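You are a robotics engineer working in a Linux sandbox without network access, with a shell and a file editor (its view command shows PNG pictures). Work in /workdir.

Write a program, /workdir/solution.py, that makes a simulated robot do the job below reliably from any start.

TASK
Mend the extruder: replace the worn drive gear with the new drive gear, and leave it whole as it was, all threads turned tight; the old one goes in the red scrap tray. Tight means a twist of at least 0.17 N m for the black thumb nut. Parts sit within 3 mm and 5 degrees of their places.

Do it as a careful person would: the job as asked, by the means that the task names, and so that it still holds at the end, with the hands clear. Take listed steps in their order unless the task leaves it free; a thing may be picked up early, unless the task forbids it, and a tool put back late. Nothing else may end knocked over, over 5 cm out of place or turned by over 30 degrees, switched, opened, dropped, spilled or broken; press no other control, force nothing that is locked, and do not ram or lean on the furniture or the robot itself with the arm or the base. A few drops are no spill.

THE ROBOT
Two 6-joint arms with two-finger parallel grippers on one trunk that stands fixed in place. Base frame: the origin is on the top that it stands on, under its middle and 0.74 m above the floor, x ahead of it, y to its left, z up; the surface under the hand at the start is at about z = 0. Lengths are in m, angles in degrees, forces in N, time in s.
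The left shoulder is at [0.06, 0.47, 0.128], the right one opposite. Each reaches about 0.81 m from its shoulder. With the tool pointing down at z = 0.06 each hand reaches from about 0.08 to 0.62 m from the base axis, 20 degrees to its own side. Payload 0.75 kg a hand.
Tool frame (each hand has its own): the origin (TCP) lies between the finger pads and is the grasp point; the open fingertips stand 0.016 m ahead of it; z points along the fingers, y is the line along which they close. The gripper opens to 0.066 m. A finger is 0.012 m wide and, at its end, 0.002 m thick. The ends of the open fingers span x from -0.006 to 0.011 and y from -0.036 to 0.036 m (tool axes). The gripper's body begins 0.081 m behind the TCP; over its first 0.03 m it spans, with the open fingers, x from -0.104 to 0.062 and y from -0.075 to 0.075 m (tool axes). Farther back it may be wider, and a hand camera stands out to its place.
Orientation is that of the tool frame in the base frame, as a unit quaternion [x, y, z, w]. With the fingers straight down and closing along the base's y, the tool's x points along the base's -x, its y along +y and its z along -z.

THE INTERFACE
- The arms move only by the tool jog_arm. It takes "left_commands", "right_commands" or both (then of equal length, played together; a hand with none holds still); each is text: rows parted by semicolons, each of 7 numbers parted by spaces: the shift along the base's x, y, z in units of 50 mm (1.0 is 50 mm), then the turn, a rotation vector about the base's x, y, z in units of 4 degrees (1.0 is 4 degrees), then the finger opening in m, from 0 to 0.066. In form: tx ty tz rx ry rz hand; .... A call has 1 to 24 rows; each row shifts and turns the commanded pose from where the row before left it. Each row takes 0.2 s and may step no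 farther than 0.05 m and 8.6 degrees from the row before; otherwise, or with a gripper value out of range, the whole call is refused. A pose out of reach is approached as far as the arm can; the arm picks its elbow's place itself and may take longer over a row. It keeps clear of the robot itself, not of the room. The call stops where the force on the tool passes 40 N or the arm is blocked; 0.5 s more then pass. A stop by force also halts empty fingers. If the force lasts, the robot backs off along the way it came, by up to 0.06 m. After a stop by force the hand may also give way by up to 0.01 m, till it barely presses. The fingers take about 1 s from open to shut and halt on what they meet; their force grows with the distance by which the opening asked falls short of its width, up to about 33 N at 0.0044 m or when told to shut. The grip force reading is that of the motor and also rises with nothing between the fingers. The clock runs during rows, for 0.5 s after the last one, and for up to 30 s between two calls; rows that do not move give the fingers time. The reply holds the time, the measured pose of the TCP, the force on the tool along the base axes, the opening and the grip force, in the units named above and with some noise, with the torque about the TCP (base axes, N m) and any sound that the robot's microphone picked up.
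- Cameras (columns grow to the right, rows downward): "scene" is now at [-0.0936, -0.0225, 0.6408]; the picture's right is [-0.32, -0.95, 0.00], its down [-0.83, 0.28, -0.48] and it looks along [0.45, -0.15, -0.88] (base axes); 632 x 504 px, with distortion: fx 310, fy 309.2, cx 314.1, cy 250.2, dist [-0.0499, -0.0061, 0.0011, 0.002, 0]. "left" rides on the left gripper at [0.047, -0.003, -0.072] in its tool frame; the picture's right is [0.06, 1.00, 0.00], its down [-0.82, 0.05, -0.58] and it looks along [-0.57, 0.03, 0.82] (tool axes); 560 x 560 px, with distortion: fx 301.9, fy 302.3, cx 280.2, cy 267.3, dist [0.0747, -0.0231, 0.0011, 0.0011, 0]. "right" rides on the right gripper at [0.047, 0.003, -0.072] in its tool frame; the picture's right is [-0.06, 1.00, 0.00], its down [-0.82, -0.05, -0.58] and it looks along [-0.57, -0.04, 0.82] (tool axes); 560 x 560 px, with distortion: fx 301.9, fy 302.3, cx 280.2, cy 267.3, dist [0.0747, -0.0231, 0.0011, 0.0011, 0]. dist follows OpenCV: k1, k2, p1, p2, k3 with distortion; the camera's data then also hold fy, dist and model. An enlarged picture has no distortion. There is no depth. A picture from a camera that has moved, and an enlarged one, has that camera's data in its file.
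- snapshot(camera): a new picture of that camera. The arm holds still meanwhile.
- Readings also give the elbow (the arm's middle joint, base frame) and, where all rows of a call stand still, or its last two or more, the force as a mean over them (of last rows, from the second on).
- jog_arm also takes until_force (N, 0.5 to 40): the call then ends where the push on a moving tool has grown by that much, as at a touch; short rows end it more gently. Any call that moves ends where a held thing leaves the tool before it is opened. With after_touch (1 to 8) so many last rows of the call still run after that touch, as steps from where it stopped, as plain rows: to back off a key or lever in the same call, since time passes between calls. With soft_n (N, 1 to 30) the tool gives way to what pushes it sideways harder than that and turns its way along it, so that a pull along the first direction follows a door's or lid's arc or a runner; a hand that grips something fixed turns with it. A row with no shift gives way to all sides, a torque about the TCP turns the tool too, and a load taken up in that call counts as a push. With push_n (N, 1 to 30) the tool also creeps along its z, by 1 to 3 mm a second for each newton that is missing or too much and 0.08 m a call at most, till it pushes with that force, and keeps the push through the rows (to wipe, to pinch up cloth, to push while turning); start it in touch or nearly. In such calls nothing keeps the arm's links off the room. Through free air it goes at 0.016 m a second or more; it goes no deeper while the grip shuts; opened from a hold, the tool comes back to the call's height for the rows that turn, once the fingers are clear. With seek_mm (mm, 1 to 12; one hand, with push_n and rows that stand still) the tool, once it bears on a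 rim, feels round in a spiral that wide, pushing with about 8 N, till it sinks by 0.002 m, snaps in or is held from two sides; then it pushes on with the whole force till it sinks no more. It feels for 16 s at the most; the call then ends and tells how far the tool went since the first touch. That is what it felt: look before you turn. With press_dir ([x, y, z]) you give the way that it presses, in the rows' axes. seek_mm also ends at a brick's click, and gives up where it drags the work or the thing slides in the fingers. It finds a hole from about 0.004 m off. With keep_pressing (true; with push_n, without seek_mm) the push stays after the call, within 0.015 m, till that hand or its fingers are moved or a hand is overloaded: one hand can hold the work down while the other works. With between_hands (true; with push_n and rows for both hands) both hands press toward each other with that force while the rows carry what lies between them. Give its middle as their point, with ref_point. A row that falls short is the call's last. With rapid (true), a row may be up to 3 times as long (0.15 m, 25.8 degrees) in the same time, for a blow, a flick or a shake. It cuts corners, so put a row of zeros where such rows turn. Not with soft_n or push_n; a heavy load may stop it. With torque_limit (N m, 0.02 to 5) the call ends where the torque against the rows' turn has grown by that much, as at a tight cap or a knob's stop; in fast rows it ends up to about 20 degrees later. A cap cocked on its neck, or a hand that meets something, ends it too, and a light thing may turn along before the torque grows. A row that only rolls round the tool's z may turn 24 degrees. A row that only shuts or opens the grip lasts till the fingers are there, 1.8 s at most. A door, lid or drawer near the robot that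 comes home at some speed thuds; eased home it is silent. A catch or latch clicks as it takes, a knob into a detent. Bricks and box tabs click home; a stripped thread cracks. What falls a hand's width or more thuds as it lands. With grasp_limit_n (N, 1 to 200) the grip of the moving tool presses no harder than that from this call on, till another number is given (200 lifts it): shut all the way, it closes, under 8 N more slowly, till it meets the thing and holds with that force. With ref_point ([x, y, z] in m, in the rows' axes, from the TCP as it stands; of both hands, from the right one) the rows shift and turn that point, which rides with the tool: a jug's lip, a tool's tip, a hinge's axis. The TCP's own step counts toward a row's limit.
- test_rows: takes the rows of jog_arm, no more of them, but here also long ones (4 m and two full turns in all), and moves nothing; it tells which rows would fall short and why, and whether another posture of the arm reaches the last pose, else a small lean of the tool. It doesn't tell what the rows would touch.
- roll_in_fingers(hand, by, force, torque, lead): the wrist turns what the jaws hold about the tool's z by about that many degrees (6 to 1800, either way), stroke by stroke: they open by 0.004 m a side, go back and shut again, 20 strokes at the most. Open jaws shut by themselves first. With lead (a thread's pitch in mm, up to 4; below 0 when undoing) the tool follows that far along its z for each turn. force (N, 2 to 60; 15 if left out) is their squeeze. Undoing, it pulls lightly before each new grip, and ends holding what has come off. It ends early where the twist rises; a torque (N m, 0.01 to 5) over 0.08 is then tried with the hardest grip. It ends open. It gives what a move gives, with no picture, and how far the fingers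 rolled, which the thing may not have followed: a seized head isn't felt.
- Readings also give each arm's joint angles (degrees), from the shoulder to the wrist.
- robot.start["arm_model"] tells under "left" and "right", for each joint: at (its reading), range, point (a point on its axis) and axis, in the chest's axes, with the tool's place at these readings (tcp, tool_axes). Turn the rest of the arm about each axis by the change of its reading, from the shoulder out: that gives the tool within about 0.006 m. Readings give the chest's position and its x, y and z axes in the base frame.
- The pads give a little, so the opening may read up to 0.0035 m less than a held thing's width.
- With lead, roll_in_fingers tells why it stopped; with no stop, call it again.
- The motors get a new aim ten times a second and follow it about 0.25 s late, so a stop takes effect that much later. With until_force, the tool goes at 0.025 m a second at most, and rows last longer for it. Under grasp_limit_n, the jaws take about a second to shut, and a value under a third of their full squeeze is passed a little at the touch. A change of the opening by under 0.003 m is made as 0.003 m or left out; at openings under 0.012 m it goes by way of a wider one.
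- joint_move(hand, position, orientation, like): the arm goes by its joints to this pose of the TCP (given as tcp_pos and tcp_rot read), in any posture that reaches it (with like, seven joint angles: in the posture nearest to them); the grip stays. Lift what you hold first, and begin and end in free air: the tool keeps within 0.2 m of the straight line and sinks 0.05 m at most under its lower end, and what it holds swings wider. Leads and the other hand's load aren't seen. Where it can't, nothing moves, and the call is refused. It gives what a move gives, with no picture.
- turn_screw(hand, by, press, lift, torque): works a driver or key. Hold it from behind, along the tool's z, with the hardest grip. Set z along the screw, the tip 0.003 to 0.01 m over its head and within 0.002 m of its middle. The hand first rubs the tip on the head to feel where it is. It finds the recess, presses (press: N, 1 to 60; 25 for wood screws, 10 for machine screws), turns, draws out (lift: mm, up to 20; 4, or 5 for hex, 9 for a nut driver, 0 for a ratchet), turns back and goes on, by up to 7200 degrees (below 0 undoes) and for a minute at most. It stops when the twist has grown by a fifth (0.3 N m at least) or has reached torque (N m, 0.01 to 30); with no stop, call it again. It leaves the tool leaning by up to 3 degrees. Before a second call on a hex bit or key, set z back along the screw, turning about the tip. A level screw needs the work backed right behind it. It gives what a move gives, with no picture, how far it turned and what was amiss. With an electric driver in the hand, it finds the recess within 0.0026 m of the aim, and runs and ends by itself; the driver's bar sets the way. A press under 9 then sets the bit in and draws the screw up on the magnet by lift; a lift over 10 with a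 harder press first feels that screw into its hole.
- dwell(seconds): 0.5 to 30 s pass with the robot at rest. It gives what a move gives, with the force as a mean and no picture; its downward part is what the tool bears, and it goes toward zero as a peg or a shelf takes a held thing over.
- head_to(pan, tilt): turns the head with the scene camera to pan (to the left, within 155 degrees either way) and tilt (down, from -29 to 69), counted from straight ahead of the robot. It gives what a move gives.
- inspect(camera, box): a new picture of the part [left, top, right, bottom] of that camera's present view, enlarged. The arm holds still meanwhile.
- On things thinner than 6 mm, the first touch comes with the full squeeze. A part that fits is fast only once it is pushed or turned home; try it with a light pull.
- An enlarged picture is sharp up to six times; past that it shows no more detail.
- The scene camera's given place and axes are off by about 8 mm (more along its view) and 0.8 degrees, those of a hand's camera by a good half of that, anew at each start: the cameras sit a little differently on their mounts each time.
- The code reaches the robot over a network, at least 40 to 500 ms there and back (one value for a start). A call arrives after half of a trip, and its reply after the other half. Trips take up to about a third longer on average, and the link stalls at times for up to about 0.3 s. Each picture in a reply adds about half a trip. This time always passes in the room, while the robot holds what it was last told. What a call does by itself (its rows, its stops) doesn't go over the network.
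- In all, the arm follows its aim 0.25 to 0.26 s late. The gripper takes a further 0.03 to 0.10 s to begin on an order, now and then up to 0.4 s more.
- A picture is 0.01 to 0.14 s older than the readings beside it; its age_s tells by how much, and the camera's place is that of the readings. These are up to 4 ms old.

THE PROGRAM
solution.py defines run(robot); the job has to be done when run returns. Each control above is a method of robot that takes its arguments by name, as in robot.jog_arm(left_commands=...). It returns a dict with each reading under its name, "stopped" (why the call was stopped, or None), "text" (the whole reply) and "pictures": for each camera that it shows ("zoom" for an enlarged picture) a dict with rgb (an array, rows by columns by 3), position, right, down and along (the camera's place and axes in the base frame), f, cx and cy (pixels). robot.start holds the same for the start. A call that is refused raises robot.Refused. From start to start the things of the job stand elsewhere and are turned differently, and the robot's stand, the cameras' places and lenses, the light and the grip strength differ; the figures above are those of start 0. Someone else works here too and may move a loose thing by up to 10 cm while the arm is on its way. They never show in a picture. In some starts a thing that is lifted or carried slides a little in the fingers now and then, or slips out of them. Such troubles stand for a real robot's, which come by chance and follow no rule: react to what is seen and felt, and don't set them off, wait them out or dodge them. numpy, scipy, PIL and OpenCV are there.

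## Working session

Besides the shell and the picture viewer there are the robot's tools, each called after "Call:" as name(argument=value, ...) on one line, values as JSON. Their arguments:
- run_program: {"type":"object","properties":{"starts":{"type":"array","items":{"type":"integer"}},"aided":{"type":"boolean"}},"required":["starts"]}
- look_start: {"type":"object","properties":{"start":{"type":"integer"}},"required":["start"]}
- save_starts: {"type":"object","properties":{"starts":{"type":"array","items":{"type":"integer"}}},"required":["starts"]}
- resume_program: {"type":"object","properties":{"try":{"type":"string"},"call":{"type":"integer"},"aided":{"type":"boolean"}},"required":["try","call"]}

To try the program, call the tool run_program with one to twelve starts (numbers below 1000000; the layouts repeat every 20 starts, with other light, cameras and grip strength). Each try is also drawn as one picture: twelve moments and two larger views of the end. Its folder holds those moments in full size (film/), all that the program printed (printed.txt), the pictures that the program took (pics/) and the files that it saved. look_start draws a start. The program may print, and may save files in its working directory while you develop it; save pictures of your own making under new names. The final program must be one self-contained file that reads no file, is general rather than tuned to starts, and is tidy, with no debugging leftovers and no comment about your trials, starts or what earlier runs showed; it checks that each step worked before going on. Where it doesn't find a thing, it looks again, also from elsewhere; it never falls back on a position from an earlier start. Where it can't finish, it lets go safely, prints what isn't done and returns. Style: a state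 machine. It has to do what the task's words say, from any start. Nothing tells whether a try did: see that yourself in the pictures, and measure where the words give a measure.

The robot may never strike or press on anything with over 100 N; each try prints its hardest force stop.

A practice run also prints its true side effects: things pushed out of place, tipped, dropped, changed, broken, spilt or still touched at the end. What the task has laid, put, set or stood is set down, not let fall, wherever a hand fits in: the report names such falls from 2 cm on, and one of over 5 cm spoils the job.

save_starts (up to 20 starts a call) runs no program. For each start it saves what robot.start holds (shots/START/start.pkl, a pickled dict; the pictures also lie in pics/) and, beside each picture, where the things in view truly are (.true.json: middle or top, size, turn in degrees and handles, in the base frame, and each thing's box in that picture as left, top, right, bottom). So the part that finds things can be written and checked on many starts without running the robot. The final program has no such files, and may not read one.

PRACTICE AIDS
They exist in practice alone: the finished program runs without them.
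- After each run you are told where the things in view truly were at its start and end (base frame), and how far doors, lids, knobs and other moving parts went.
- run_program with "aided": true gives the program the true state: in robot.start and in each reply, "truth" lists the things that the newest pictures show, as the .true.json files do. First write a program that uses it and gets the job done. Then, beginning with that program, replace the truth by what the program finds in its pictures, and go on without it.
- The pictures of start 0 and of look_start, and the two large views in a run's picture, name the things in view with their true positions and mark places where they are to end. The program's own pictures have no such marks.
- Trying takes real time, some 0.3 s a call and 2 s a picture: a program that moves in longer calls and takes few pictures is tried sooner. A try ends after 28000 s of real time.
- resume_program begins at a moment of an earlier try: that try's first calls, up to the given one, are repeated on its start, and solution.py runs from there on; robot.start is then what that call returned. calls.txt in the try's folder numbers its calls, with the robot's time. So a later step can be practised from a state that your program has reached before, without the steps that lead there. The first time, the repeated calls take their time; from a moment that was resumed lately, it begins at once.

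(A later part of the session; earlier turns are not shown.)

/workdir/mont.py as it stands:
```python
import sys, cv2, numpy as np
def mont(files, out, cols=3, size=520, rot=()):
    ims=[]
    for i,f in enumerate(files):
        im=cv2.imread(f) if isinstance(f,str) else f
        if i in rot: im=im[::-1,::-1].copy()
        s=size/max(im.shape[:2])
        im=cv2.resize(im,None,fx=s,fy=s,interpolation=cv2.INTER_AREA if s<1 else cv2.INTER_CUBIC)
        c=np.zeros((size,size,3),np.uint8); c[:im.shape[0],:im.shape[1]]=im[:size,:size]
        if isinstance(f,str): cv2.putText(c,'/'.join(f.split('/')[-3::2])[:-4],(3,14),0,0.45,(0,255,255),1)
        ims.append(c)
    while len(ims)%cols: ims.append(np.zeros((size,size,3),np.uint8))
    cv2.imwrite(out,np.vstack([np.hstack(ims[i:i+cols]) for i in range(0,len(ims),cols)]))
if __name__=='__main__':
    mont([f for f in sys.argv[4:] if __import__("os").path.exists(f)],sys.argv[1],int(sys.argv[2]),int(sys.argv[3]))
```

```bash
cd /workdir && awk '$1>=203' runs/061_start86/log.txt | grep -v "push\|leaflet\|tray \|settle\|scene" | cut -c1-190 | head -120; ls runs/061_start86 | tr '\n' ' '
```

```text
 203   380 == search 
 205   387  locate 0.78 [ 4.16  6.87 -0.14  0.24 -0.22  0.24]
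 205   387  height new gear None ([0.336, 0.213, 0.017], 175.0, 156)
 205   387  suspects [[344.0, 217.0]] ([0.336, 0.213, 0.017], 175.0, 156)
 207   392  suspects [[338.0, 214.0]] ([0.336, 0.213, 0.017], 175.0, 156)
 208   392  identify new gear 0.53 [336.67 216.56  15.     0.21  -0.34  -0.92] ([0.336, 0.213, 0.017], 175.0, 156)
 208   392 == pick_up 
 208   392  plan left [333.16 213.48  22.93] [ 0.39  0.4  -0.83] [ 58.2   21.58 109.76 -32.42  65.35 160.45]
 211   408  part new gear 0.62 [ 1.95  1.77  4.2  -3.37  2.61  6.71] ([0.336, 0.213, 0.017], 175.0, 156)
 211   408  identify new gear 0.50 [339.69 214.51  16.62  -0.91   0.27  -0.31] ([0.336, 0.213, 0.017], 175.0, 156)
 218   426  part new gear 0.30 [ 0.57  0.49 -0.3  -2.73  3.    8.06] ([0.337, 0.213, 0.017], 175.0, 156)
 218   426  identify new gear 0.41 [339.15 228.22  19.44  -0.89   0.32  -0.32] ([0.337, 0.213, 0.017], 175.0, 156)
 218   426 LOST new gear [336.52 221.71  28.37  47.68 154.93] ([0.337, 0.213, 0.017], 175.0, 156)
 218   426 == survey 
 222   441 SAID ['taken']
 223   441 == search 
 225   448  locate 0.76 [ 0.05  0.03 -0.    0.11  0.07 -0.02]
 225   448  height new gear None ([0.336, 0.214, 0.017], 176.0, 156)
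 225   448  suspects [[344.0, 217.0], [344.0, 220.0]] ([0.336, 0.214, 0.017], 176.0, 156)
 227   453  suspects [[338.0, 217.0], [284.0, 52.0]] ([0.336, 0.214, 0.017], 176.0, 156)
 228   453  identify new gear 0.52 [337.52 217.91  15.5    0.21  -0.34  -0.92] ([0.336, 0.214, 0.017], 176.0, 156)
 228   453 == pick_up 
 228   453  plan left [334.01 214.85  23.43] [ 0.39  0.4  -0.83] [ 57.98  21.37 109.97 -32.5   65.17 160.32]
 231   470  part new gear 0.64 [ 1.98  1.48  3.77 -3.36  2.84  7.28] ([0.336, 0.214, 0.017], 176.0, 156)
 238   481  part new gear 0.29 [ 0.25  0.71 -0.39 -2.76  2.95  8.3 ] ([0.337, 0.214, 0.017], 176.0, 156)
 238   481  identify new gear 0.32 [346.19 233.91  12.56  -0.43  -0.89  -0.17] ([0.337, 0.214, 0.017], 176.0, 156)
 238   481 LOST new gear [337.4  222.8   28.44  47.78 155.  ] ([0.337, 0.214, 0.017], 176.0, 156)
 238   481 == survey 
 242   497 SAID ['taken']
 243   497 == search 
 245   504  locate 0.78 [ 0.11 -0.09 -0.12  0.02  0.01  0.04]
 245   504  height new gear None ([0.337, 0.216, 0.017], 176.0, 156)
 245   504  suspects [[344.0, 220.0]] ([0.337, 0.216, 0.017], 176.0, 156)
 247   508  suspects [[338.0, 217.0]] ([0.337, 0.216, 0.017], 176.0, 156)
 248   508  identify new gear 0.52 [336.79 221.56  13.58  -0.11   0.14   0.98] ([0.337, 0.216, 0.017], 176.0, 156)
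 250   519  suspects [[293.0, 49.0]] ([0.337, 0.216, 0.017], 176.0, 156)
 251   519  identify new gear 0.00 [288.53  55.19  26.07   1.    -0.01   0.02] ([0.337, 0.216, 0.017], 176.0, 156)
 253   525  suspects [[344.0, 226.0], [275.0, 94.0], [227.0, 73.0]] ([0.337, 0.216, 0.017], 176.0, 156)
 254   525  identify new gear 0.24 [338.14 223.53   6.83  -0.03  -0.01   1.  ] ([0.337, 0.216, 0.017], 176.0, 156)
 255   525  identify new gear 0.36 [278.3   95.24  38.17   0.88   0.48   0.05] ([0.337, 0.216, 0.017], 176.0, 156)
 256   525  identify new gear 0.10 [240.56  82.22  20.34   0.53  -0.79   0.3 ] ([0.337, 0.216, 0.017], 176.0, 156)
 258   542  suspects [[338.0, 223.0]] ([0.337, 0.216, 0.017], 176.0, 156)
 259   542  identify new gear 0.54 [340.75 219.47  12.15   0.19  -0.32  -0.93] ([0.337, 0.216, 0.017], 176.0, 156)
 259   542 == pick_up 
 259   542  plan left [337.41 216.27  20.09] [ 0.37  0.41 -0.83] [ 57.22  22.45 108.92 -31.85  65.81 158.25]
 262   559  part new gear 0.55 [-0.99  2.94  6.56 -3.12  3.07  8.58] ([0.337, 0.216, 0.017], 176.0, 156)
 262   559  identify new gear 0.51 [341.19 218.86  16.24  -0.92   0.27  -0.3 ] ([0.337, 0.216, 0.017], 176.0, 156)
 269   576  part new gear 0.20 [ 0.18 -0.11  0.01 -0.14  1.3   3.8 ] ([0.34, 0.215, 0.017], 176.0, 156)
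 269   576  identify new gear 0.33 [349.3  234.59  11.87  -0.    -1.     0.02] ([0.34, 0.215, 0.017], 176.0, 156)
 269   576 LOST new gear [337.89 225.64  27.98  45.51 156.85] ([0.34, 0.215, 0.017], 176.0, 156)
 269   576 == survey 
 273   590 SAID ['taken']
 274   590 == search 
 276   597  locate 0.79 [-0.23  0.09  0.44 -0.    0.01 -0.1 ]
 276   597  height new gear None ([0.339, 0.215, 0.017], 176.0, 156)
 276   597  suspects [[347.0, 220.0], [242.0, 76.0], [260.0, 40.0]] ([0.339, 0.215, 0.017], 176.0, 156)
 278   601  suspects [[341.0, 217.0]] ([0.339, 0.215, 0.017], 176.0, 156)
 279   601  identify new gear 0.51 [340.8  219.11  14.5    0.21  -0.33  -0.92] ([0.339, 0.215, 0.017], 176.0, 156)
 281   613  suspects [[239.0, 85.0]] ([0.339, 0.215, 0.017], 176.0, 156)
 282   613  identify new gear 0.18 [254.43  92.66  29.39   0.47  -0.87   0.18] ([0.339, 0.215, 0.017], 176.0, 156)
 284   620  suspects [] ([0.339, 0.215, 0.017], 176.0, 156)
 286   624  suspects [] ([0.339, 0.215, 0.017], 176.0, 156)
 288   628  suspects [[347.0, 220.0], [281.0, 79.0], [245.0, 88.0]] ([0.339, 0.215, 0.017], 176.0, 156)
 289   628  identify new gear 0.38 [351.31 225.31  12.48  -0.53   0.85   0.07] ([0.339, 0.215, 0.017], 176.0, 156)
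 290   628  identify new gear 0.33 [284.16  64.34  30.76  -0.88  -0.48   0.07] ([0.339, 0.215, 0.017], 176.0, 156)
 291   628  identify new gear 0.12 [238.43  77.46  16.56   0.62  -0.78   0.1 ] ([0.339, 0.215, 0.017], 176.0, 156)
 293   651  suspects [[299.0, 49.0], [278.0, 91.0]] ([0.339, 0.215, 0.017], 176.0, 156)
 294   651  identify new gear 0.24 [285.93  61.36  17.84  -0.87  -0.48   0.1 ] ([0.339, 0.215, 0.017], 176.0, 156)
 295   651  identify new gear 0.25 [274.06  82.95  19.05   0.87   0.48  -0.1 ] ([0.339, 0.215, 0.017], 176.0, 156)
 297   661  suspects [[341.0, 211.0], [515.0, 499.0]] ([0.339, 0.215, 0.017], 176.0, 156)
 298   661  identify new gear 0.61 [340.42 214.26  15.01   0.21  -0.33  -0.92] ([0.339, 0.215, 0.017], 176.0, 156)
 298   661 == pick_up 
 298   661  plan left [335.56 211.66  22.37] [ 0.55  0.34 -0.76] [ 61.41  20.3  115.65 -44.17  60.57 160.48]
 301   678  part new gear 0.59 [ 2.23  6.71  4.01 -3.55  3.95  8.13] ([0.339, 0.215, 0.017], 176.0, 156)
 301   678  identify new gear 0.52 [347.4  221.69  12.42  -0.82   0.46  -0.35] ([0.339, 0.215, 0.017], 176.0, 156)
 308   694  part new gear 0.22 [-0.41  0.02  0.21  0.94 -1.07 -3.14] ([0.343, 0.214, 0.017], 175.0, 156)
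 308   694  identify new gear 0.45 [352.45 219.44  10.06   0.52  -0.84  -0.19] ([0.343, 0.214, 0.017], 175.0, 156)
 308   694 LOST new gear [340.53 224.24  28.23  46.41 156.13] ([0.343, 0.214, 0.017], 175.0, 156)
 308   694 == survey 
 312   711 SAID ['taken']
 313   711 == search 
 315   718  locate 0.81 [ 0.35 -0.19 -0.24 -0.    0.06  0.04]
 315   718  height new gear None ([0.342, 0.215, 0.017], 176.0, 156)
 315   718  suspects [[350.0, 220.0], [260.0, 40.0]] ([0.342, 0.215, 0.017], 176.0, 156)
 317   722  suspects [[344.0, 217.0]] ([0.342, 0.215, 0.017], 176.0, 156)
 318   722  identify new gear 0.52 [342.55 221.05  12.14  -0.15   0.12   0.98] ([0.342, 0.215, 0.017], 176.0, 156)
 318   722 == pick_up 
 318   722  plan left [345.24 230.01  24.65] [-0.12 -0.5  -0.86] [ 22.61  13.57 121.3   47.67  48.81  49.67]
 321   738  part new gear 0.43 [-0.01 -1.27 -0.23 -0.04  0.09  0.42] ([0.342, 0.215, 0.017], 176.0, 156)
 321   738  identify new gear 0.59 [342.42 218.17  20.04   0.21  -0.38  -0.9 ] ([0.342, 0.215, 0.017], 176.0, 156)
 321   738 == pick_up 
 321   738  plan left [337.84 215.84  27.67] [ 0.52  0.32 -0.8 ] [ 59.48  18.07 116.24 -41.45  58.71 160.45]
 324   752  part new gear 0.63 [ 2.25  2.56 -0.84 -0.96  1.43  3.31] ([0.342, 0.215, 0.017], 176.0, 156)
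 331   763  part new gear 0.20 [-0.83 -1.32  0.59 -0.05  1.09  1.86] ([0.344, 0.215, 0.017], 176.0, 156)
 331   763  identify new gear 0.33 [366.5  229.71   6.77  -1.     0.    -0.03] ([0.344, 0.215, 0.017], 176.0, 156)
 331   763 LOST new gear [342.57 224.5   28.22  42.24 154.26] ([0.344, 0.215, 0.017], 176.0, 156)
 331   763 == survey 
 335   779 SAID ['taken']
 336   779 == search 
 338   786  locate 0.79 [-0.46  0.17  0.2  -0.04 -0.02 -0.01]
 338   786  height new gear None ([0.344, 0.215, 0.017], 176.0, 156)
 338   786  suspects [[353.0, 220.0], [257.0, 40.0], [242.0, 76.0]] ([0.344, 0.215, 0.017], 176.0, 156)
 340   790  suspects [[347.0, 217.0], [293.0, 40.0]] ([0.344, 0.215, 0.017], 176.0, 156)
 341   790  identify new gear 0.52 [344.73 220.05  11.23  -0.13   0.13   0.98] ([0.344, 0.215, 0.017], 176.0, 156)
 342   790  identify new gear 0.22 [288.54  52.1   20.92   1.    -0.09  -0.01] ([0.344, 0.215, 0.017], 176.0, 156)
 344   804  suspects [] ([0.344, 0.215, 0.017], 176.0, 156)
 346   808  suspects [] ([0.344, 0.215, 0.017], 176.0, 156)
 348   812  suspects [[353.0, 214.0], [281.0, 79.0], [290.0, 55.0]] ([0.344, 0.215, 0.017], 176.0, 156)
 349   812  identify new gear 0.14 [351.66 221.03  14.99   0.59  -0.81   0.04] ([0.344, 0.215, 0.017], 176.0, 156)
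 350   812  identify new gear 0.16 [284.69  65.05  27.22   0.03   0.06   1.  ] ([0.344, 0.215, 0.017], 176.0, 156)
 351   812  identify new gear 0.13 [287.09  61.69  21.32  -0.02   0.     1.  ] ([0.344, 0.215, 0.017], 176.0, 156)
 353   830  suspects [[299.0, 49.0], [281.0, 88.0]] ([0.344, 0.215, 0.017], 176.0, 156)
 354   830  identify new gear 0.23 [287.82  58.93  20.87  -0.87  -0.49   0.07] ([0.344, 0.215, 0.017], 176.0, 156)
 355   830  identify new gear 0.23 [274.84  92.08  26.6    0.92   0.39   0.  ] ([0.344, 0.215, 0.017], 176.0, 156)
 357   839  suspects [[344.0, 211.0], [509.0, 499.0]] ([0.344, 0.215, 0.017], 176.0, 156)
 358   839  identify new gear 0.64 [345.37 214.85  15.45   0.21  -0.32  -0.92] ([0.344, 0.215, 0.017], 176.0, 156)
 358   839 == pick_up 
 358   839  plan left [340.87 212.04  22.96] [ 0.51  0.37 -0.78] [ 59.84  21.13 113.08 -40.92  62.01 159.03]
 361   854  part new gear 0.58 [ 1.79  6.    3.67 -2.58  2.06  4.2 ] ([0.344, 0.215, 0.017], 176.0, 156)
 361   854  identify new gear 0.48 [346.54 216.6   18.25  -0.88   0.37  -0.3 ] ([0.344, 0.215, 0.017], 176.0, 156)
calls.txt film film.png id_0208.pkl id_0211.pkl id_0218.pkl id_0228.pkl id_0238.pkl id_0248.pkl id_0251.pkl id_0254.pkl id_0255.pkl id_0256.pkl id_0259.pkl id_0262.pkl id_0269.pkl id_0279.pkl id_0282.pkl id_0289.pkl id_0290.pkl id_0291.pkl id_0294.pkl id_0295.pkl id_0298.pkl id_0301.pkl id_0308.pkl id_0318.pkl id_0321.pkl id_0331.pkl id_0341.pkl id_0342.pkl id_0349.pkl id_0350.pkl id_0351.pkl id_0354.pkl id_0355.pkl id_0358.pkl id_0361.pkl id_0368.pkl id_0387.pkl id_0390.pkl id_0393.pkl id_0409.pkl id_0413.pkl id_0417.pkl log.txt moves.pkl pics printed.txt snap_0000.pkl snap_0005.pkl snap_0105.pkl snap_0115.pkl snap_0132.pkl snap_0143.pkl snap_0171.pkl snap_0186.pkl snap_0196.pkl snap_0197.pkl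 snap_0198.pkl snap_0203.pkl snap_0208.pkl snap_0218.pkl snap_0223.pkl snap_0228.pkl snap_0238.pkl snap_0243.pkl snap_0259.pkl snap_0269.pkl snap_0274.pkl snap_0298.pkl snap_0308.pkl snap_0313.pkl snap_0318.pkl snap_0321.pkl snap_0331.pkl snap_0336.pkl snap_0358.pkl snap_0376.pkl snap_0387.pkl snap_0397.pkl snap_0409.pkl snap_0424.pkl snap_0454.pkl snap_0462.pkl snap_0487.pkl snap_0502.pkl snap_0524.pkl snap_0603.pkl solution.py texts.txt v0007_body.jpg v0009_body.jpg v0011_body.jpg v0014_body.jpg v0017_body.jpg v0019_body.jpg v0023_body.jpg v0034_body.jpg v0046_body.jpg v0056_body.jpg v0063_body.jpg v0071_body.jpg v0079_body.jpg v0088_body.jpg v0097_body.jpg v0102_body.jpg v0104_thumbnut.jpg v0105_body.jpg v0108_thumbnut.jpg v0115_thumbnut.jpg v0118_body.jpg v0120_body.jpg v0131_cover.jpg v0132_body.jpg v0135_cover.jpg v0143_cover.jpg v0147_body.jpg v0149_body.jpg v0152_body.jpg v0155_body.jpg v0158_body.jpg v0160_body.jpg v0170_worngear.jpg v0171_body.jpg v0176_worngear.jpg v0183_worngear.jpg v0189_newgear.jpg v0192_newgear.jpg v0196_newgear.jpg v0205_body.jpg v0205_wide.jpg v0207_wide.jpg v0208_idnewgear.jpg v0211_idnewgear.jpg v0211_newgear.jpg v0218_idnewgear.jpg v0218_newgear.jpg v0225_body.jpg v0225_wide.jpg v0227_wide.jpg v0228_idnewgear.jpg v0231_newgear.jpg v0238_idnewgear.jpg v0238_newgear.jpg v0245_body.jpg v0245_wide.jpg v0247_wide.jpg v0248_idnewgear.jpg v0250_wide.jpg v0251_idnewgear.jpg v0253_wide.jpg v0254_idnewgear.jpg v0255_idnewgear.jpg v0256_idnewgear.jpg v0258_wide.jpg v0259_idnewgear.jpg v0262_idnewgear.jpg v0262_newgear.jpg v0269_idnewgear.jpg v0269_newgear.jpg v0276_body.jpg v0276_wide.jpg v0278_wide.jpg v0279_idnewgear.jpg v0281_wide.jpg v0282_idnewgear.jpg v0284_wide.jpg v0286_wide.jpg v0288_wide.jpg v0289_idnewgear.jpg v0290_idnewgear.jpg v0291_idnewgear.jpg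 v0293_wide.jpg v0294_idnewgear.jpg v0295_idnewgear.jpg v0297_wide.jpg v0298_idnewgear.jpg v0301_idnewgear.jpg v0301_newgear.jpg v0308_idnewgear.jpg v0308_newgear.jpg v0315_body.jpg v0315_wide.jpg v0317_wide.jpg v0318_idnewgear.jpg v0321_idnewgear.jpg v0321_newgear.jpg v0324_newgear.jpg v0331_idnewgear.jpg v0331_newgear.jpg v0338_body.jpg v0338_wide.jpg v0340_wide.jpg v0341_idnewgear.jpg v0342_idnewgear.jpg v0344_wide.jpg v0346_wide.jpg v0348_wide.jpg v0349_idnewgear.jpg v0350_idnewgear.jpg v0351_idnewgear.jpg v0353_wide.jpg v0354_idnewgear.jpg v0355_idnewgear.jpg v0357_wide.jpg v0358_idnewgear.jpg v0361_idnewgear.jpg v0361_newgear.jpg v0368_idnewgear.jpg v0368_newgear.jpg v0376_newgear.jpg v0379_newgear.jpg v0387_idnewgear.jpg v0387_newgear.jpg v0390_idnewgear.jpg v0390_newgear.jpg v0393_idnewgear.jpg v0393_newgear.jpg v0397_newgear.jpg v0401_newgear.jpg v0409_idnewgear.jpg v0409_newgear.jpg v0413_idnewgear.jpg v0413_newgear.jpg v0417_idnewgear.jpg v0417_newgear.jpg v0424_newgear.jpg v0428_newgear.jpg v0429_body.jpg v0431_body.jpg v0431_newgear.jpg v0439_newgear.jpg v0446_newgear.jpg v0454_body.jpg v0456_cover.jpg v0459_cover.jpg v0462_cover.jpg v0465_cover.jpg v0466_body.jpg v0468_body.jpg v0469_cover.jpg v0476_cover.jpg v0487_body.jpg v0489_thumbnut.jpg v0496_thumbnut.jpg v0502_thumbnut.jpg v0505_thumbnut.jpg v0506_body.jpg v0508_body.jpg v0508_thumbnut.jpg v0518_thumbnut.jpg v0524_body.jpg v0526_body.jpg v0528_body.jpg v0532_body.jpg v0540_body.jpg v0547_body.jpg v0555_body.jpg v0562_body.jpg v0569_body.jpg v0578_body.jpg v0586_body.jpg v0595_body.jpg v0607_body.jpg v0610_body.jpg views.pkl 
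```

```bash
cd /workdir/runs/061_start86 && python3 ../../mont.py ../../tmp/m.png 3 480 v0208_idnewgear.jpg v0211_newgear.jpg v0218_newgear.jpg v0231_newgear.jpg v0238_newgear.jpg v0376_newgear.jpg; awk '$1>=358 && $1<=430' log.txt | grep -v "push\|leaflet\|tray \|settle\|scene" | cut -c1-170 | head -70
```

```text
 358   839  identify new gear 0.64 [345.37 214.85  15.45   0.21  -0.32  -0.92] ([0.344, 0.215, 0.017], 176.0, 156)
 358   839 == pick_up 
 358   839  plan left [340.87 212.04  22.96] [ 0.51  0.37 -0.78] [ 59.84  21.13 113.08 -40.92  62.01 159.03]
 361   854  part new gear 0.58 [ 1.79  6.    3.67 -2.58  2.06  4.2 ] ([0.344, 0.215, 0.017], 176.0, 156)
 361   854  identify new gear 0.48 [346.54 216.6   18.25  -0.88   0.37  -0.3 ] ([0.344, 0.215, 0.017], 176.0, 156)
 368   869  part new gear 0.57 [ 0.83 -0.1   0.81 -1.55  1.31  4.52] ([0.345, 0.215, 0.017], 175.0, 156)
 368   869  identify new gear 0.32 [366.6  229.79   8.16  -1.    -0.05  -0.05] ([0.345, 0.215, 0.017], 175.0, 156)
 374   882  shut new gear 21.50 [-6.23 -0.    1.69] [ 58.59  18.9  115.09 -41.41  59.59 158.89]
 376   884  part new gear 0.48 [ 1.13 -1.48 -2.72  7.63  0.3   3.33] ([0.346, 0.218, 0.027], 174.0, 164)
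 376   884  part new gear 0.61 [ 2.13 -0.12  1.53  8.89 -0.44  3.8 ] ([0.346, 0.218, 0.027], 174.0, 164)
 376   884  part new gear 0.39 [-0.03 -3.02 -6.87  5.45  1.13  2.7 ] ([0.346, 0.218, 0.027], 174.0, 164)
 376   884  part new gear 0.62 [ 2.24  0.04  6.44  8.89 -0.39  3.78] ([0.346, 0.218, 0.027], 174.0, 164)
 376   884  part new gear 0.31 [ 0.41 -1.71 -2.09  0.8   1.89  1.06] ([0.346, 0.218, 0.027], 174.0, 164)
 376   884  part new gear 0.61 [ 3.48  2.43 -3.71 -1.1   4.2   0.02] ([0.346, 0.218, 0.027], 174.0, 164)
 376   884  part new gear 0.36 [1.33 0.5  3.05 2.02 1.6  1.45] ([0.346, 0.218, 0.027], 174.0, 164)
 376   884  part new gear 0.30 [-1.25 -3.71 -6.13  0.35  0.63  2.46] ([0.346, 0.218, 0.027], 174.0, 164)
 376   884  part new gear 0.61 [ 3.54  2.52  1.24 -1.13  4.28  0.03] ([0.346, 0.218, 0.027], 174.0, 164)
 376   884  part new gear 0.60 [ 3.38  2.28 -8.62 -1.08  4.17  0.03] ([0.346, 0.218, 0.027], 174.0, 164)
 376   884  part new gear 0.37 [2.16 1.82 7.35 1.59 2.59 2.04] ([0.346, 0.218, 0.027], 174.0, 164)
 376   884  part new gear 0.61 [ 3.6   2.6   6.19 -1.17  4.38  0.04] ([0.346, 0.218, 0.027], 174.0, 164)
 376   884  part new gear 0.27 [ 2.39 -5.84 -2.6   2.37  3.18  0.56] ([0.346, 0.218, 0.027], 174.0, 164)
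 376   884  part new gear 0.36 [ 1.64  1.54 -0.61 -3.56  4.02 -2.45] ([0.346, 0.218, 0.027], 174.0, 164)
 376   884  part new gear 0.25 [ 3.61 -4.89  1.69  2.01  9.58  8.48] ([0.346, 0.218, 0.027], 174.0, 164)
 376   884  part new gear 0.28 [-1.07 -5.2  -7.96  0.18 -1.12  0.72] ([0.346, 0.218, 0.027], 174.0, 164)
 376   884  part new gear 0.60 [  4.82   5.43   1.6  -11.94   9.31  -4.07] ([0.346, 0.218, 0.027], 174.0, 164)
 376   884  part new gear 0.38 [ 0.92  0.42 -5.04 -0.39  3.11  0.5 ] ([0.346, 0.218, 0.027], 174.0, 164)
 376   884  part new gear 0.26 [-6.99  4.71  0.66 -0.88 -6.02 -0.94] ([0.346, 0.218, 0.027], 174.0, 164)
 376   884  part new gear 0.61 [  4.85   5.46   6.58 -12.04   9.46  -4.06] ([0.346, 0.218, 0.027], 174.0, 164)
 376   884  part new gear 0.62 [ 0.03  0.03 -0.02  0.2  -0.11  0.11] ([0.346, 0.218, 0.027], 174.0, 164)
 376   884  part new gear 0.62 [ 0.66  1.99 -0.15 -5.23  1.51 -1.48] ([0.346, 0.218, 0.027], 174.0, 164)
 376   884  part new gear 0.61 [-0.64 -1.87  0.31  5.6  -1.73  1.68] ([0.346, 0.218, 0.027], 174.0, 164)
 376   884  held True [-4.98 -0.64  5.66] [0.59 0.06 0.81] w 20.30
 376   884 == fit new gear
 376   884 == park new gear
 376   884  spots [(np.float64(0.7), [60.0, 180.0]), (np.float64(1.2), [60.0, 220.0]), (np.float64(1.5), [100.0, 140.0]), (np.float64(2.1), [200.0, 280.0]), (np.float64(2
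 379   898  part new gear 0.63 [ 0.49  0.78 -1.35 -2.62  1.76 -0.46] ([0.052, 0.176, 0.028], 123.0, 178)
 379   898  part new gear 0.63 [ 0.58  0.79  3.61 -2.63  1.82 -0.47] ([0.052, 0.176, 0.028], 123.0, 178)
 379   898  part new gear 0.63 [ 0.4   0.76 -6.3  -2.59  1.69 -0.45] ([0.052, 0.176, 0.028], 123.0, 178)
 379   898  part new gear 0.62 [ 0.67  0.81  8.56 -2.64  1.89 -0.49] ([0.052, 0.176, 0.028], 123.0, 178)
 379   898  part new gear 0.63 [-1.52  0.23 -0.44  0.36 -9.33 -0.28] ([0.052, 0.176, 0.028], 123.0, 178)
 379   898  part new gear 0.62 [ 2.63  1.34 -1.81 -5.51 12.95 -0.61] ([0.052, 0.176, 0.028], 123.0, 178)
 379   898  part new gear 0.62 [-1.37  0.26  4.48  0.41 -9.33 -0.28] ([0.052, 0.176, 0.028], 123.0, 178)
 379   898  part new gear 0.62 [-1.72  0.19 -5.35  0.33 -9.29 -0.25] ([0.052, 0.176, 0.028], 123.0, 178)
 379   898  part new gear 0.62 [ 2.66  1.36  3.17 -5.64 13.08 -0.69] ([0.052, 0.176, 0.028], 123.0, 178)
 379   898  part new gear 0.38 [-2.83 -0.18 -5.28 -0.78 -3.55 -1.46] ([0.052, 0.176, 0.028], 123.0, 178)
 379   898  part new gear 0.40 [ 0.8   1.22  8.06 -2.4  -0.9   0.74] ([0.052, 0.176, 0.028], 123.0, 178)
 379   898  part new gear 0.62 [ 2.7   1.38  8.16 -5.71 13.18 -0.72] ([0.052, 0.176, 0.028], 123.0, 178)
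 379   898  part new gear 0.33 [ 3.24 -3.14  8.44  1.43  0.11  3.42] ([0.052, 0.176, 0.028], 123.0, 178)
 379   898  part new gear 0.31 [ 0.78  0.82 -0.64 -1.9   3.84 -1.31] ([0.052, 0.176, 0.028], 123.0, 178)
 379   898  part new gear 0.34 [ 0.33  0.61  2.76 -0.75 -1.23  0.83] ([0.052, 0.176, 0.028], 123.0, 178)
 379   898  part new gear 0.34 [ 2.35 -3.7   3.39  0.54  2.92  1.37] ([0.052, 0.176, 0.028], 123.0, 178)
 379   898  part new gear 0.31 [ 1.31  0.99  4.16 -2.1   4.53 -1.35] ([0.052, 0.176, 0.028], 123.0, 178)
 379   898  part new gear 0.28 [-1.49  0.06 -5.23  0.48 -3.47 -0.36] ([0.052, 0.176, 0.028], 123.0, 178)
 379   898  part new gear 0.29 [ 2.53  0.51  6.57  1.03 -1.6  -0.31] ([0.052, 0.176, 0.028], 123.0, 178)
 379   898  part new gear 0.36 [ 1.01  0.94  9.09 -4.01  9.7  -1.08] ([0.052, 0.176, 0.028], 123.0, 178)
 379   898  part new gear 0.63 [ 0.1   0.04 -0.05 -0.2   0.15 -0.13] ([0.052, 0.176, 0.028], 123.0, 178)
 379   898  part new gear 0.63 [ 1.99  0.87 -0.01 -2.47  5.45  0.17] ([0.052, 0.176, 0.028], 123.0, 178)
 379   898  part new gear 0.63 [-1.77 -0.8   0.12  2.18 -5.17 -0.37] ([0.052, 0.176, 0.028], 123.0, 178)
 379   898  held True [-4.69 -0.02  7.06] [0.62 0.02 0.78] w 19.90
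 387   914  part new gear 0.60 [ 1.15  0.55  3.45 -0.64  0.5   0.41] ([0.052, 0.172, 0.01], 123.0, 180)
 387   914  identify new gear 0.61 [ 59.76 179.22  10.53  -0.02  -0.    -1.  ] ([0.052, 0.172, 0.01], 123.0, 180)
 387   914 == pick_up 
 387   914  plan left [ 53.94 179.89  19.76] [ 0.69 -0.08 -0.72] [115.93  14.53 128.88 -41.46  65.62 143.02]
 390   927  part new gear 0.60 [-0.13 -0.47  0.01  0.01  0.29 -0.44] ([0.052, 0.172, 0.01], 123.0, 180)
 390   927  identify new gear 0.62 [ 60.72 178.48   9.73  -0.02   0.    -1.  ] ([0.052, 0.172, 0.01], 123.0, 180)
 393   937  part new gear 0.37 [-0.74  0.32  0.33  0.68  0.32 -1.79] ([0.052, 0.172, 0.01], 123.0, 180)
 393   937  identify new gear 0.60 [ 60.02 179.31  11.01  -0.01   0.01  -1.  ] ([0.052, 0.172, 0.01], 123.0, 180)
 395   947  shut new gear 20.70 [-4.77 -0.04  2.86] [115.87  14.76 128.73 -41.52  65.96 142.69]
 397   949  part new gear 0.67 [-0.02  0.29  0.39 -0.13  0.13  0.01] ([0.052, 0.172, 0.033], 123.0, 179)
 397   949  part new gear 0.66 [ 0.03  0.28  5.37 -0.13  0.15  0.01] ([0.052, 0.172, 0.033], 123.0, 179)
```

View /workdir/tmp/m.png

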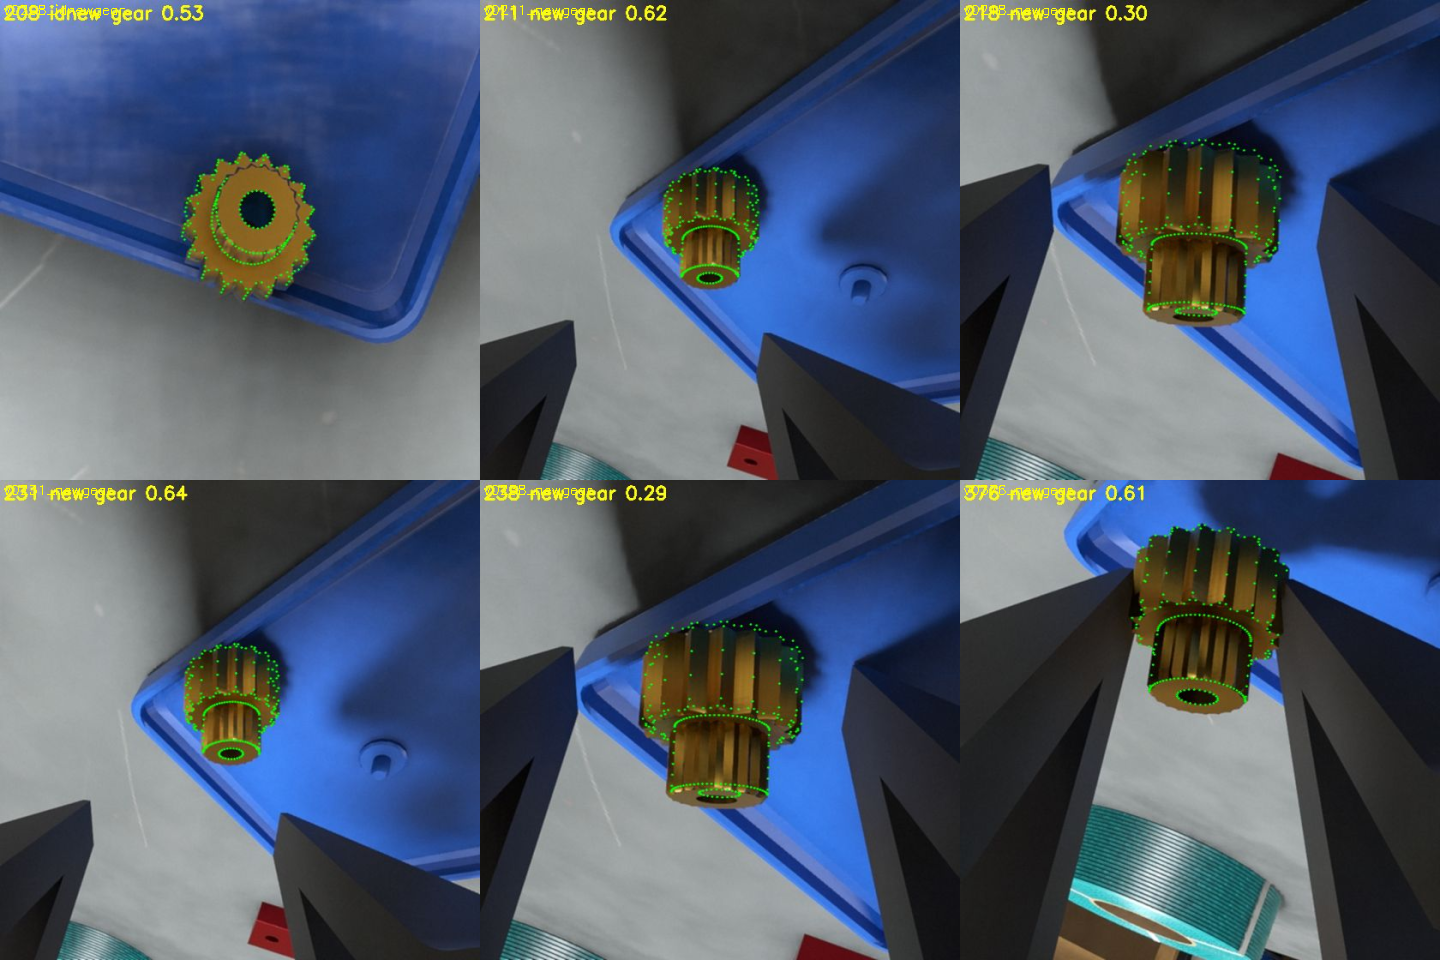

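```bash
cd /workdir && cat src/b_vision.py
```

```text
# ------------------------------------------------------------------ vision

class View:
    """A picture without distortion, with the pose of its camera and what blocks its sight."""
    COARSE = 3

    def __init__(self, picture):
        rgb = np.ascontiguousarray(picture["rgb"])
        self.f, self.centre = picture["f"], np.array([picture["cx"], picture["cy"]], float)
        if picture.get("dist") is not None:
            ideal = np.array([[self.f, 0, self.centre[0]], [0, self.f, self.centre[1]], [0, 0, 1]])
            lens = ideal.copy()
            lens[1, 1] = picture["fy"]
            rgb = cv2.undistort(rgb, lens, np.array(picture["dist"], float), None, ideal)
        self.rgb, self.size = rgb, np.array(rgb.shape[1::-1])
        self.image = cv2.GaussianBlur(np.sqrt(rgb.astype(np.float32) + 8) * 16, (0, 0), 0.9)
        axes = np.array([picture["right"], picture["down"], picture["along"]]).T
        self.pose = pose(Rotation.from_matrix(axes).as_matrix(), picture["position"])
        self.blockers = []

    @property
    def eye(self):
        return self.pose[:3, 3]

    def project(self, points):
        local = apply(inv(self.pose), points)
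        return local[..., :2] / np.maximum(local[..., 2:], 1e-3) * self.f + self.centre

    def rays(self, pixels):
        flat = (np.asarray(pixels, float) - self.centre) / self.f
        return unit(np.insert(flat, 2, 1, axis=-1) @ self.pose[:3, :3].T)

    def at_height(self, pixels, z):
        rays = self.rays(pixels)
        return self.eye + rays * (z - self.eye[2]) / np.minimum(rays[..., 2:], -0.05)

    @cached_property
    def edge_maps(self):
        """Coarse maps of edge strength, one for each of twelve directions."""
        small = cv2.resize(self.image, None, fx=1 / self.COARSE, fy=1 / self.COARSE, interpolation=cv2.INTER_AREA)
        gx, gy = cv2.Sobel(small, cv2.CV_32F, 1, 0) / 8, cv2.Sobel(small, cv2.CV_32F, 0, 1) / 8
        size = norm(np.hypot(gx, gy), axis=2)
        maps = []
        for angle in np.arange(12) * np.pi / 12:
            along = norm(gx * np.cos(angle) + gy * np.sin(angle), axis=2)
            maps.append(cv2.GaussianBlur((along / (size + 1e-3)) ** 8 * size ** 2 / (size ** 2 + 100), (0, 0), 1))
        return np.array(maps, np.float32)

    @cached_property
    def balanced(self):
        """The picture scaled so that the grey of the table is (1, 1, 1)."""
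        rgb = cv2.GaussianBlur(self.rgb.astype(np.float32), (0, 0), 0.7)
        grey = (rgb.min(axis=2) > 0.6 * rgb.max(axis=2)) & (rgb.max(axis=2) > 70)
        return (rgb + 4) / (np.median(rgb[grey], axis=0) + 4 if grey.any() else 128)

    def patches(self, colour, z):
        """Pose and side lengths (mm, longer first) of each patch of a colour that lies at height z."""
        mask = colour(*np.moveaxis(self.balanced, 2, 0)).astype(np.uint8)
        mask = cv2.morphologyEx(mask, cv2.MORPH_CLOSE, np.ones((3, 3), np.uint8))
        found = []
        for outline in cv2.findContours(mask, cv2.RETR_EXTERNAL, cv2.CHAIN_APPROX_NONE)[0]:
            if len(outline) >= 8:
                points = self.at_height(outline[:, 0], z)[:, :2] / MM
                centre, sides, yaw = cv2.minAreaRect(points.astype(np.float32))
                found.append((at(*centre) @ turned(z=yaw), np.sort(sides)[::-1]))
        return found

    def spots(self, colour, size, blockers):
        """Places just over the table that show a spot of this colour and size (mm), each with its strength."""
        grid = np.moveaxis(np.mgrid[-100:550:3, -500:500:3, 10:11], 0, -1)[:, :, 0] * MM
        pixels = self.project(grid).astype(np.float32)
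        plan = cv2.remap(self.balanced.astype(np.float32), pixels, None, cv2.INTER_LINEAR, borderMode=cv2.BORDER_REPLICATE)
        light = np.minimum(median_filter(plan.max(axis=2), 19), 1)        # below one in shadows
        like = (colour(*np.moveaxis(plan, 2, 0) / light) * ((pixels >= 0) & (pixels < self.size)).all(axis=2)).astype(np.float32)
        for blocker, B in [*self.blockers, *blockers]:
            like[like > 0] *= ~blocker.hides(apply(inv(B), self.eye), apply(inv(B), grid[like > 0]), 3 * MM)
        inner, outer = (cv2.GaussianBlur(like, (0, 0), size / k) for k in (12, 4))
        strength = inner - 1.3 * outer
        peaks = (strength >= cv2.dilate(strength, np.ones((11, 11)))) & (strength > 0.1)
        return list(zip(grid[peaks], strength[peaks]))


class Shape:
    """Edges to look for in a picture, and convex solids that hide edges. Built in millimetres."""

    def __init__(self):
        self.solids, self.marks, self.tubes, self.bores = [], [], [], []

    def solid(self, corners):
        self.solids.append(ConvexHull(np.array(corners, float) * MM).equations)

    def line(self, a, b, face1=(0, 0, 0), face2=(0, 0, 0), radius=0, step=1.5, trim=0.8):
        """An edge between two faces, given by their normals; it may be rounded."""
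        a, b = np.array(a, float), np.array(b, float)
        length, along = norm(b - a), unit(b - a)
        for u in np.linspace(trim, length - trim, max(2, int((length - 2 * trim) / step))):
            self.marks.append([*(a + u * along) * MM, *along, *face1, *face2, radius * MM, 1])

    def box(self, low, high, radius=0, step=1.5, edges=True):
        ends, inset = np.array([low, high], float), 0.15 + 0.35 * radius
        self.solid(np.stack(np.meshgrid(*(ends + [[inset], [-inset]]).T), -1).reshape(-1, 3))
        for axis, i, j in np.ndindex(3 * edges, 2, 2):
            u, v = (axis + 1) % 3, (axis + 2) % 3
            face1, face2 = np.eye(3)[u] * (2 * i - 1), np.eye(3)[v] * (2 * j - 1)
            edge = ends.copy()
            edge[:, u], edge[:, v] = ends[i, u], ends[j, v]
            self.line(*(edge - radius * (face1 + face2)), face1, face2, radius, step, 0.8 + radius)

    def ring(self, x, y, z, radius, count=24, weight=1):
        for a in np.arange(count) * 2 * np.pi / count:
            point = np.array([x + radius * np.cos(a), y + radius * np.sin(a), z]) * MM
            self.marks.append([*point, -np.sin(a), np.cos(a), 0, 0, 0, 0, 0, 0, 0, 0, weight])

    def rod(self, x, y, z0, z1, radius, weight=1):
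        self.solid([[x + (radius - 0.1) * np.cos(a), y + (radius - 0.1) * np.sin(a), z]
                    for a in np.arange(16) * np.pi / 8 for z in (z0 + 0.1, z1 - 0.1)])
        for z in np.linspace(z0 + 0.7, z1 - 0.7, max(2, int((z1 - z0) / 1.5))) if weight else ():
            self.tubes.append([x * MM, y * MM, z * MM, radius * MM, weight])

    def bore(self, x, z0, z1, radius, weight=1):
        """A hole right through: its rims, the lower one also as far as it shows inside."""
        for z in (z0, z1):
            self.ring(x, 0, z, radius, weight=weight)
        self.bores.append([x * MM, z0 * MM, z1 * MM, radius * MM, weight])

    def wheel(self, teeth, root, tip, z0, z1, hub, step):
        """A toothed wheel on a hub. The ridges of its teeth count only in views from the side or from below."""
        a, up = np.arange(2 * teeth) * np.pi / teeth, np.array([0, 0, 1])
        corners = np.c_[np.cos(a), np.sin(a), 0 * a] * np.tile([tip, root], teeth)[:, None]
        flanks = unit(np.cross(np.roll(corners, -1, axis=0) - corners, up))
        for k, corner in enumerate(corners):
            self.line(corners[k - 1] + z1 * up, corner + z1 * up, flanks[k - 1], up, step=step, trim=0.6)
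            self.line(corners[k - 1] + z0 * up, corner + z0 * up, flanks[k - 1], -up, step=step, trim=0.6)
            if k % 2 == 0:
                self.line(corner + z0 * up, corner + z1 * up, flanks[k - 1] - 1.3 * up, flanks[k] - 1.3 * up, step=2)
        for out in unit(corners):
            for z, face in ((0, out - 0.1 * up), (z0, out)):
                point, along = hub * out + z * up, 0.3 * np.cross(up, out)
                self.line(point - along, point + along, face, face, trim=0)
        self.rod(0, 0, z0, z1, root, weight=0)
        self.rod(0, 0, 0, z0, hub)

    def hides(self, eye, points, margin=0):
        hidden = np.zeros(len(points), bool)
        for planes in self.solids:
            start, rate = planes[:, :3] @ eye + planes[:, 3] - margin, (points - eye) @ planes[:, :3].T
            with np.errstate(divide="ignore", invalid="ignore"):
                t = -start / rate
            enter, leave = np.where(rate < 0, t, 0).max(axis=1), np.where(rate > 0, t, 1).min(axis=1)
            hidden |= np.maximum(enter, 0) < np.minimum(leave, 1)
        return hidden

    def clearance(self, points):
        """About how far (mm) each point is from the solids; below zero inside one."""
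        return np.min([(points @ planes[:, :3].T + planes[:, 3]).max(axis=1) for planes in self.solids], axis=0) / MM

    def edges(self, eye):
        """Rows of point, direction and weight for the edges that show from the eye."""
        marks = np.array(self.marks)
        points, along, face1, face2 = (marks[:, k:k + 3] for k in (0, 3, 6, 9))
        sight = unit(eye - points)
        front1, front2 = (sight * face1).sum(axis=1), (sight * face2).sum(axis=1)
        shows = ~face1.any(axis=1) | (front1 * front2 < 0) | ((marks[:, 12] == 0) & (front1 > 0) & (front2 > 0))
        side = unit(np.cross(along, sight))
        side *= np.sign((side * (face1 + face2)).sum(axis=1, keepdims=True))
        rows = [np.c_[points + side * marks[:, 12:13], along, marks[:, 13]][shows]]
        if self.tubes:
            tubes = np.array(self.tubes)
            towards = eye[:2] - tubes[:, :2]
            c = np.minimum(tubes[:, 3:4] / norm(towards, axis=1, keepdims=True), 1)
            for sign in (1, -1):
                rim = unit(towards) * c + sign * unit(towards)[:, ::-1] * [-1, 1] * np.sqrt(1 - c * c)
                rows.append(np.c_[tubes[:, :2] + rim * tubes[:, 3:4], tubes[:, 2],
                                  np.tile([0, 0, 1], (len(tubes), 1)), tubes[:, 4]][c[:, 0] < 0.5])
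        rows = np.vstack(rows)
        rows = [rows[~self.hides(eye, rows[:, :3])]]
        a = np.arange(24) * np.pi / 12
        for x, z0, z1, radius, weight in self.bores:
            rim = np.c_[x + radius * np.cos(a), radius * np.sin(a), z0 + 0 * a]
            mouth = rim + (eye - rim) * (z1 - z0) / (eye[2] - z0)
            inside = (np.hypot(mouth[:, 0] - x, mouth[:, 1]) < radius - 0.3 * MM) & (eye[2] > z1)
            rows.append(np.c_[rim, -np.sin(a), np.cos(a), 0 * a, weight + 0 * a][inside])
        return np.vstack(rows)


def joined(*members):
    """One shape from several, each given with its shift."""
    whole = Shape()
    for shape, T in members:
        shift = T[:3, 3]
        whole.solids += [np.c_[planes[:, :3], planes[:, 3] - planes[:, :3] @ shift] for planes in shape.solids]
        whole.marks += [[*(row[:3] + shift), *row[3:]] for row in shape.marks]
        whole.tubes += [[*(row[:3] + shift), *row[3:]] for row in shape.tubes]
    return whole


def visible(view, shape, T, blockers):
    eye = apply(inv(T), view.eye)
    rows = shape.edges(eye)
    points = apply(T, rows[:, :3])
    pixels = view.project(points)
    shows = ((pixels > 4) & (pixels < view.size - 5)).all(axis=1)
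    shows &= norm(np.cross(rows[:, 3:6], unit(eye - rows[:, :3])), axis=1) > 0.15
    for blocker, B in [*view.blockers, *blockers]:
        shows &= ~blocker.hides(apply(inv(B), view.eye), apply(inv(B), points), 0.7 * MM)
    return rows[shows, :3], rows[shows, 3:6], rows[shows, 6]


def in_picture(view, T, points, along):
    pixels = view.project(apply(T, points))
    tangents = unit(view.project(apply(T, points + 1e-4 * along)) - pixels)
    return pixels, tangents, tangents[:, ::-1] * [-1, 1]


def nearest_edges(view, pixels, tangents, normals, sigma):
    """Distance along each normal to the likeliest edge in the picture, and its strength (0 to 1)."""
    reach = int(np.ceil(2.5 * sigma)) + 1
    steps = np.arange(-reach - 2, reach + 3)[None, :, None] * normals[:, None]
    profile = 0
    for offset in (-2, 0, 2):
        grid = ((pixels + offset * tangents)[:, None] + steps).astype(np.float32)
        profile = profile + cv2.remap(view.image, grid, None, cv2.INTER_LINEAR, borderMode=cv2.BORDER_REPLICATE) / 3
    slope = norm(profile[:, 2:] - profile[:, :-2], axis=2) / 2
    a, b, c = slope[:, :-2], slope[:, 1:-1], slope[:, 2:]
    distance = np.arange(-reach, reach + 1) + np.clip(0.5 * (a - c) / np.minimum(a - 2 * b + c, -1e-6), -0.5, 0.5)
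    strength = np.where((b >= a) & (b > c), b * b / (b * b + 36), 0)
    best = np.arange(len(pixels)), np.argmax(strength * np.exp(-distance ** 2 / (2 * sigma ** 2)), axis=1)
    return distance[best], strength[best]


@dataclass
class Search:
    """A shape to be found in a view near a guessed pose.

    The doubt gives the spread of the guess about the pivot, along and about the shape's
    own axes. Every fit returns a pose and the share of the edges that it explains.
    """
    view: View
    shape: Shape
    guess: np.ndarray
    pivot: np.ndarray
    doubt: tuple
    blockers: tuple = ()

    def fit(self, T, sigmas=(10, 7, 5, 3.5, 2.5, 2, 1.5, 1.5)):
        view, pivot = self.view, self.pivot
        prior = 1 / np.r_[np.array(self.doubt[:3]) * MM, np.radians(self.doubt[3:])] ** 2
        for k, sigma in enumerate(sigmas):
            if k % 3 == 0:
                points, along, weights = visible(view, self.shape, T, self.blockers)
                if len(points) < 25:
                    return T, 0.0
            pixels, tangents, normals = in_picture(view, T, points, along)
            distance, strength = nearest_edges(view, pixels, tangents, normals, sigma)
            to_camera = inv(view.pose) @ T
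            local = apply(to_camera, points)
            slope = np.c_[normals, -(normals * local[:, :2]).sum(axis=1) / local[:, 2]] * view.f / local[:, 2:]
            slope = slope @ to_camera[:3, :3]
            J = np.c_[slope, np.cross(points - pivot, slope)]
            X = inv(self.guess) @ T
            strayed = np.r_[apply(X, pivot) - pivot, np.radians(rotvec(X[:3, :3]))]
            step = np.zeros(6)
            for scale in (sigma, 0.7 * sigma, 0.5 * sigma):
                w = weights * strength / (1 + ((distance - J @ step) / scale) ** 2) ** 2 / max(2, sigma) ** 2
                step = np.linalg.solve(J.T @ (J * w[:, None]) + np.diag(prior), J.T @ (w * distance) - prior * strayed)
            R = turn(np.degrees(step[3:]))
            T = T @ pose(R, pivot - R @ pivot + step[:3])
        return T, float(np.average(strength * np.exp(-(distance - J @ step) ** 2 / 2.9), weights=weights))

    def fit_anew(self, guess):
        return replace(self, guess=guess).fit(guess)

    def shifts(self, T, reach, count):
        """Poses shifted across the picture, by up to reach mm, where the outline meets edges; each with a merit."""
        view, k = self.view, View.COARSE
        points, along, weights = visible(view, self.shape, T, self.blockers)
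        if len(points) < 25:
            return []
        pixels, _, normals = in_picture(view, T, points, along)
        middle = apply(T, self.pivot)
        distance = norm(middle - view.eye)
        r = int(min(reach * MM / distance * view.f, 240) / k) + 1
        maps = np.pad(view.edge_maps, ((0, 0), (r + 1, r + 1), (r + 1, r + 1)), constant_values=0.1)
        directions = np.round(np.arctan2(normals[:, 1], normals[:, 0]) / np.pi * 12).astype(int) % 12
        merit = np.zeros((2 * r + 1, 2 * r + 1), np.float32)
        for (x, y), d, w in zip(np.round((pixels - 1) / k).astype(int) + 1, directions, weights / weights.sum()):
            merit += w * maps[d, y:y + 2 * r + 1, x:x + 2 * r + 1]
        peaks = np.argwhere(merit >= cv2.dilate(merit, np.ones((5, 5))))
        found = []
        for y, x in sorted(peaks, key=lambda p: -merit[p[0], p[1]])[:count]:
            ray = view.rays(view.project(middle) + (np.array([x, y]) - r) * k)
            found.append((pose(position=view.eye + ray * distance - middle) @ T, merit[y, x]))
        return found

    def scan(self, starts, reach, count=6):
        """The best fit among the likeliest shifts of several starting poses."""
        shifted = [found for T in starts for found in self.shifts(T, reach, max(2, count // len(starts)))]
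        fits = [self.fit(T) for T, _ in sorted(shifted, key=lambda found: -found[1])[:count]]
        return likeliest([(self.guess, 0.0), *fits])

    def credit(self, T, colour, contrast):
        """From 0 to 1: whether enough of the shape shows at T, with this colour within its outline and not round it."""
        view, points = self.view, visible(self.view, self.shape, T, self.blockers)[0]
        if len(points) < 25:
            return 0
        corners = view.project(apply(T, points))
        corners = corners[ConvexHull(corners, qhull_options="QJ").vertices]
        sides = np.roll(corners, 1, axis=0) - corners
        outline = np.vstack([corners + u * sides for u in (0.1, 0.3, 0.5, 0.7, 0.9)])
        lengths = np.tile(norm(sides, axis=1), 5)
        middle = apply(T, self.pivot)
        outward = np.tile(sides[:, ::-1] * [-1, 1], (5, 1)) / (lengths[:, None] + 1e-6) * view.f * MM / norm(middle - view.eye)

        def fill(pixels):
            x, y = np.clip(pixels, 0, view.size - 1).astype(int).T
            return np.average(colour(*view.balanced[y, x].T), weights=lengths)

        within = sum(fill(outline + u * (view.project(middle) - outline)) for u in (0.2, 0.5))
        share = len(points) / len(self.shape.edges(apply(inv(T), view.eye)))
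        return min(within, 1) * (1 - contrast * fill(outline + 3 * outward)) * min(share / 0.7, 1)

    def swung(self, T, x=0, y=0, z=0):
        return T @ pose(position=self.pivot) @ turned(x, y, z) @ pose(position=-self.pivot)

    def locate(self, reach, good=0.68, rounds=8):
        """Fit from the guess, then from ever more starts round it until the fit is good."""
        random, best = np.random.default_rng(0), self.fit(self.guess)
        for k in range(rounds):
            if best[1] > good:
                break
            base, spread = (best[0], 0.3) if k % 3 == 2 else (self.guess, 0.8)
            starts = [self.swung(base, *random.normal(size=3) * self.doubt[3:] * spread) for _ in range(5)]
            best = likeliest([best, self.scan([base, *starts], reach, 5)])
        return self.fit(best[0], (3, 2, 1.5, 1.5))
```

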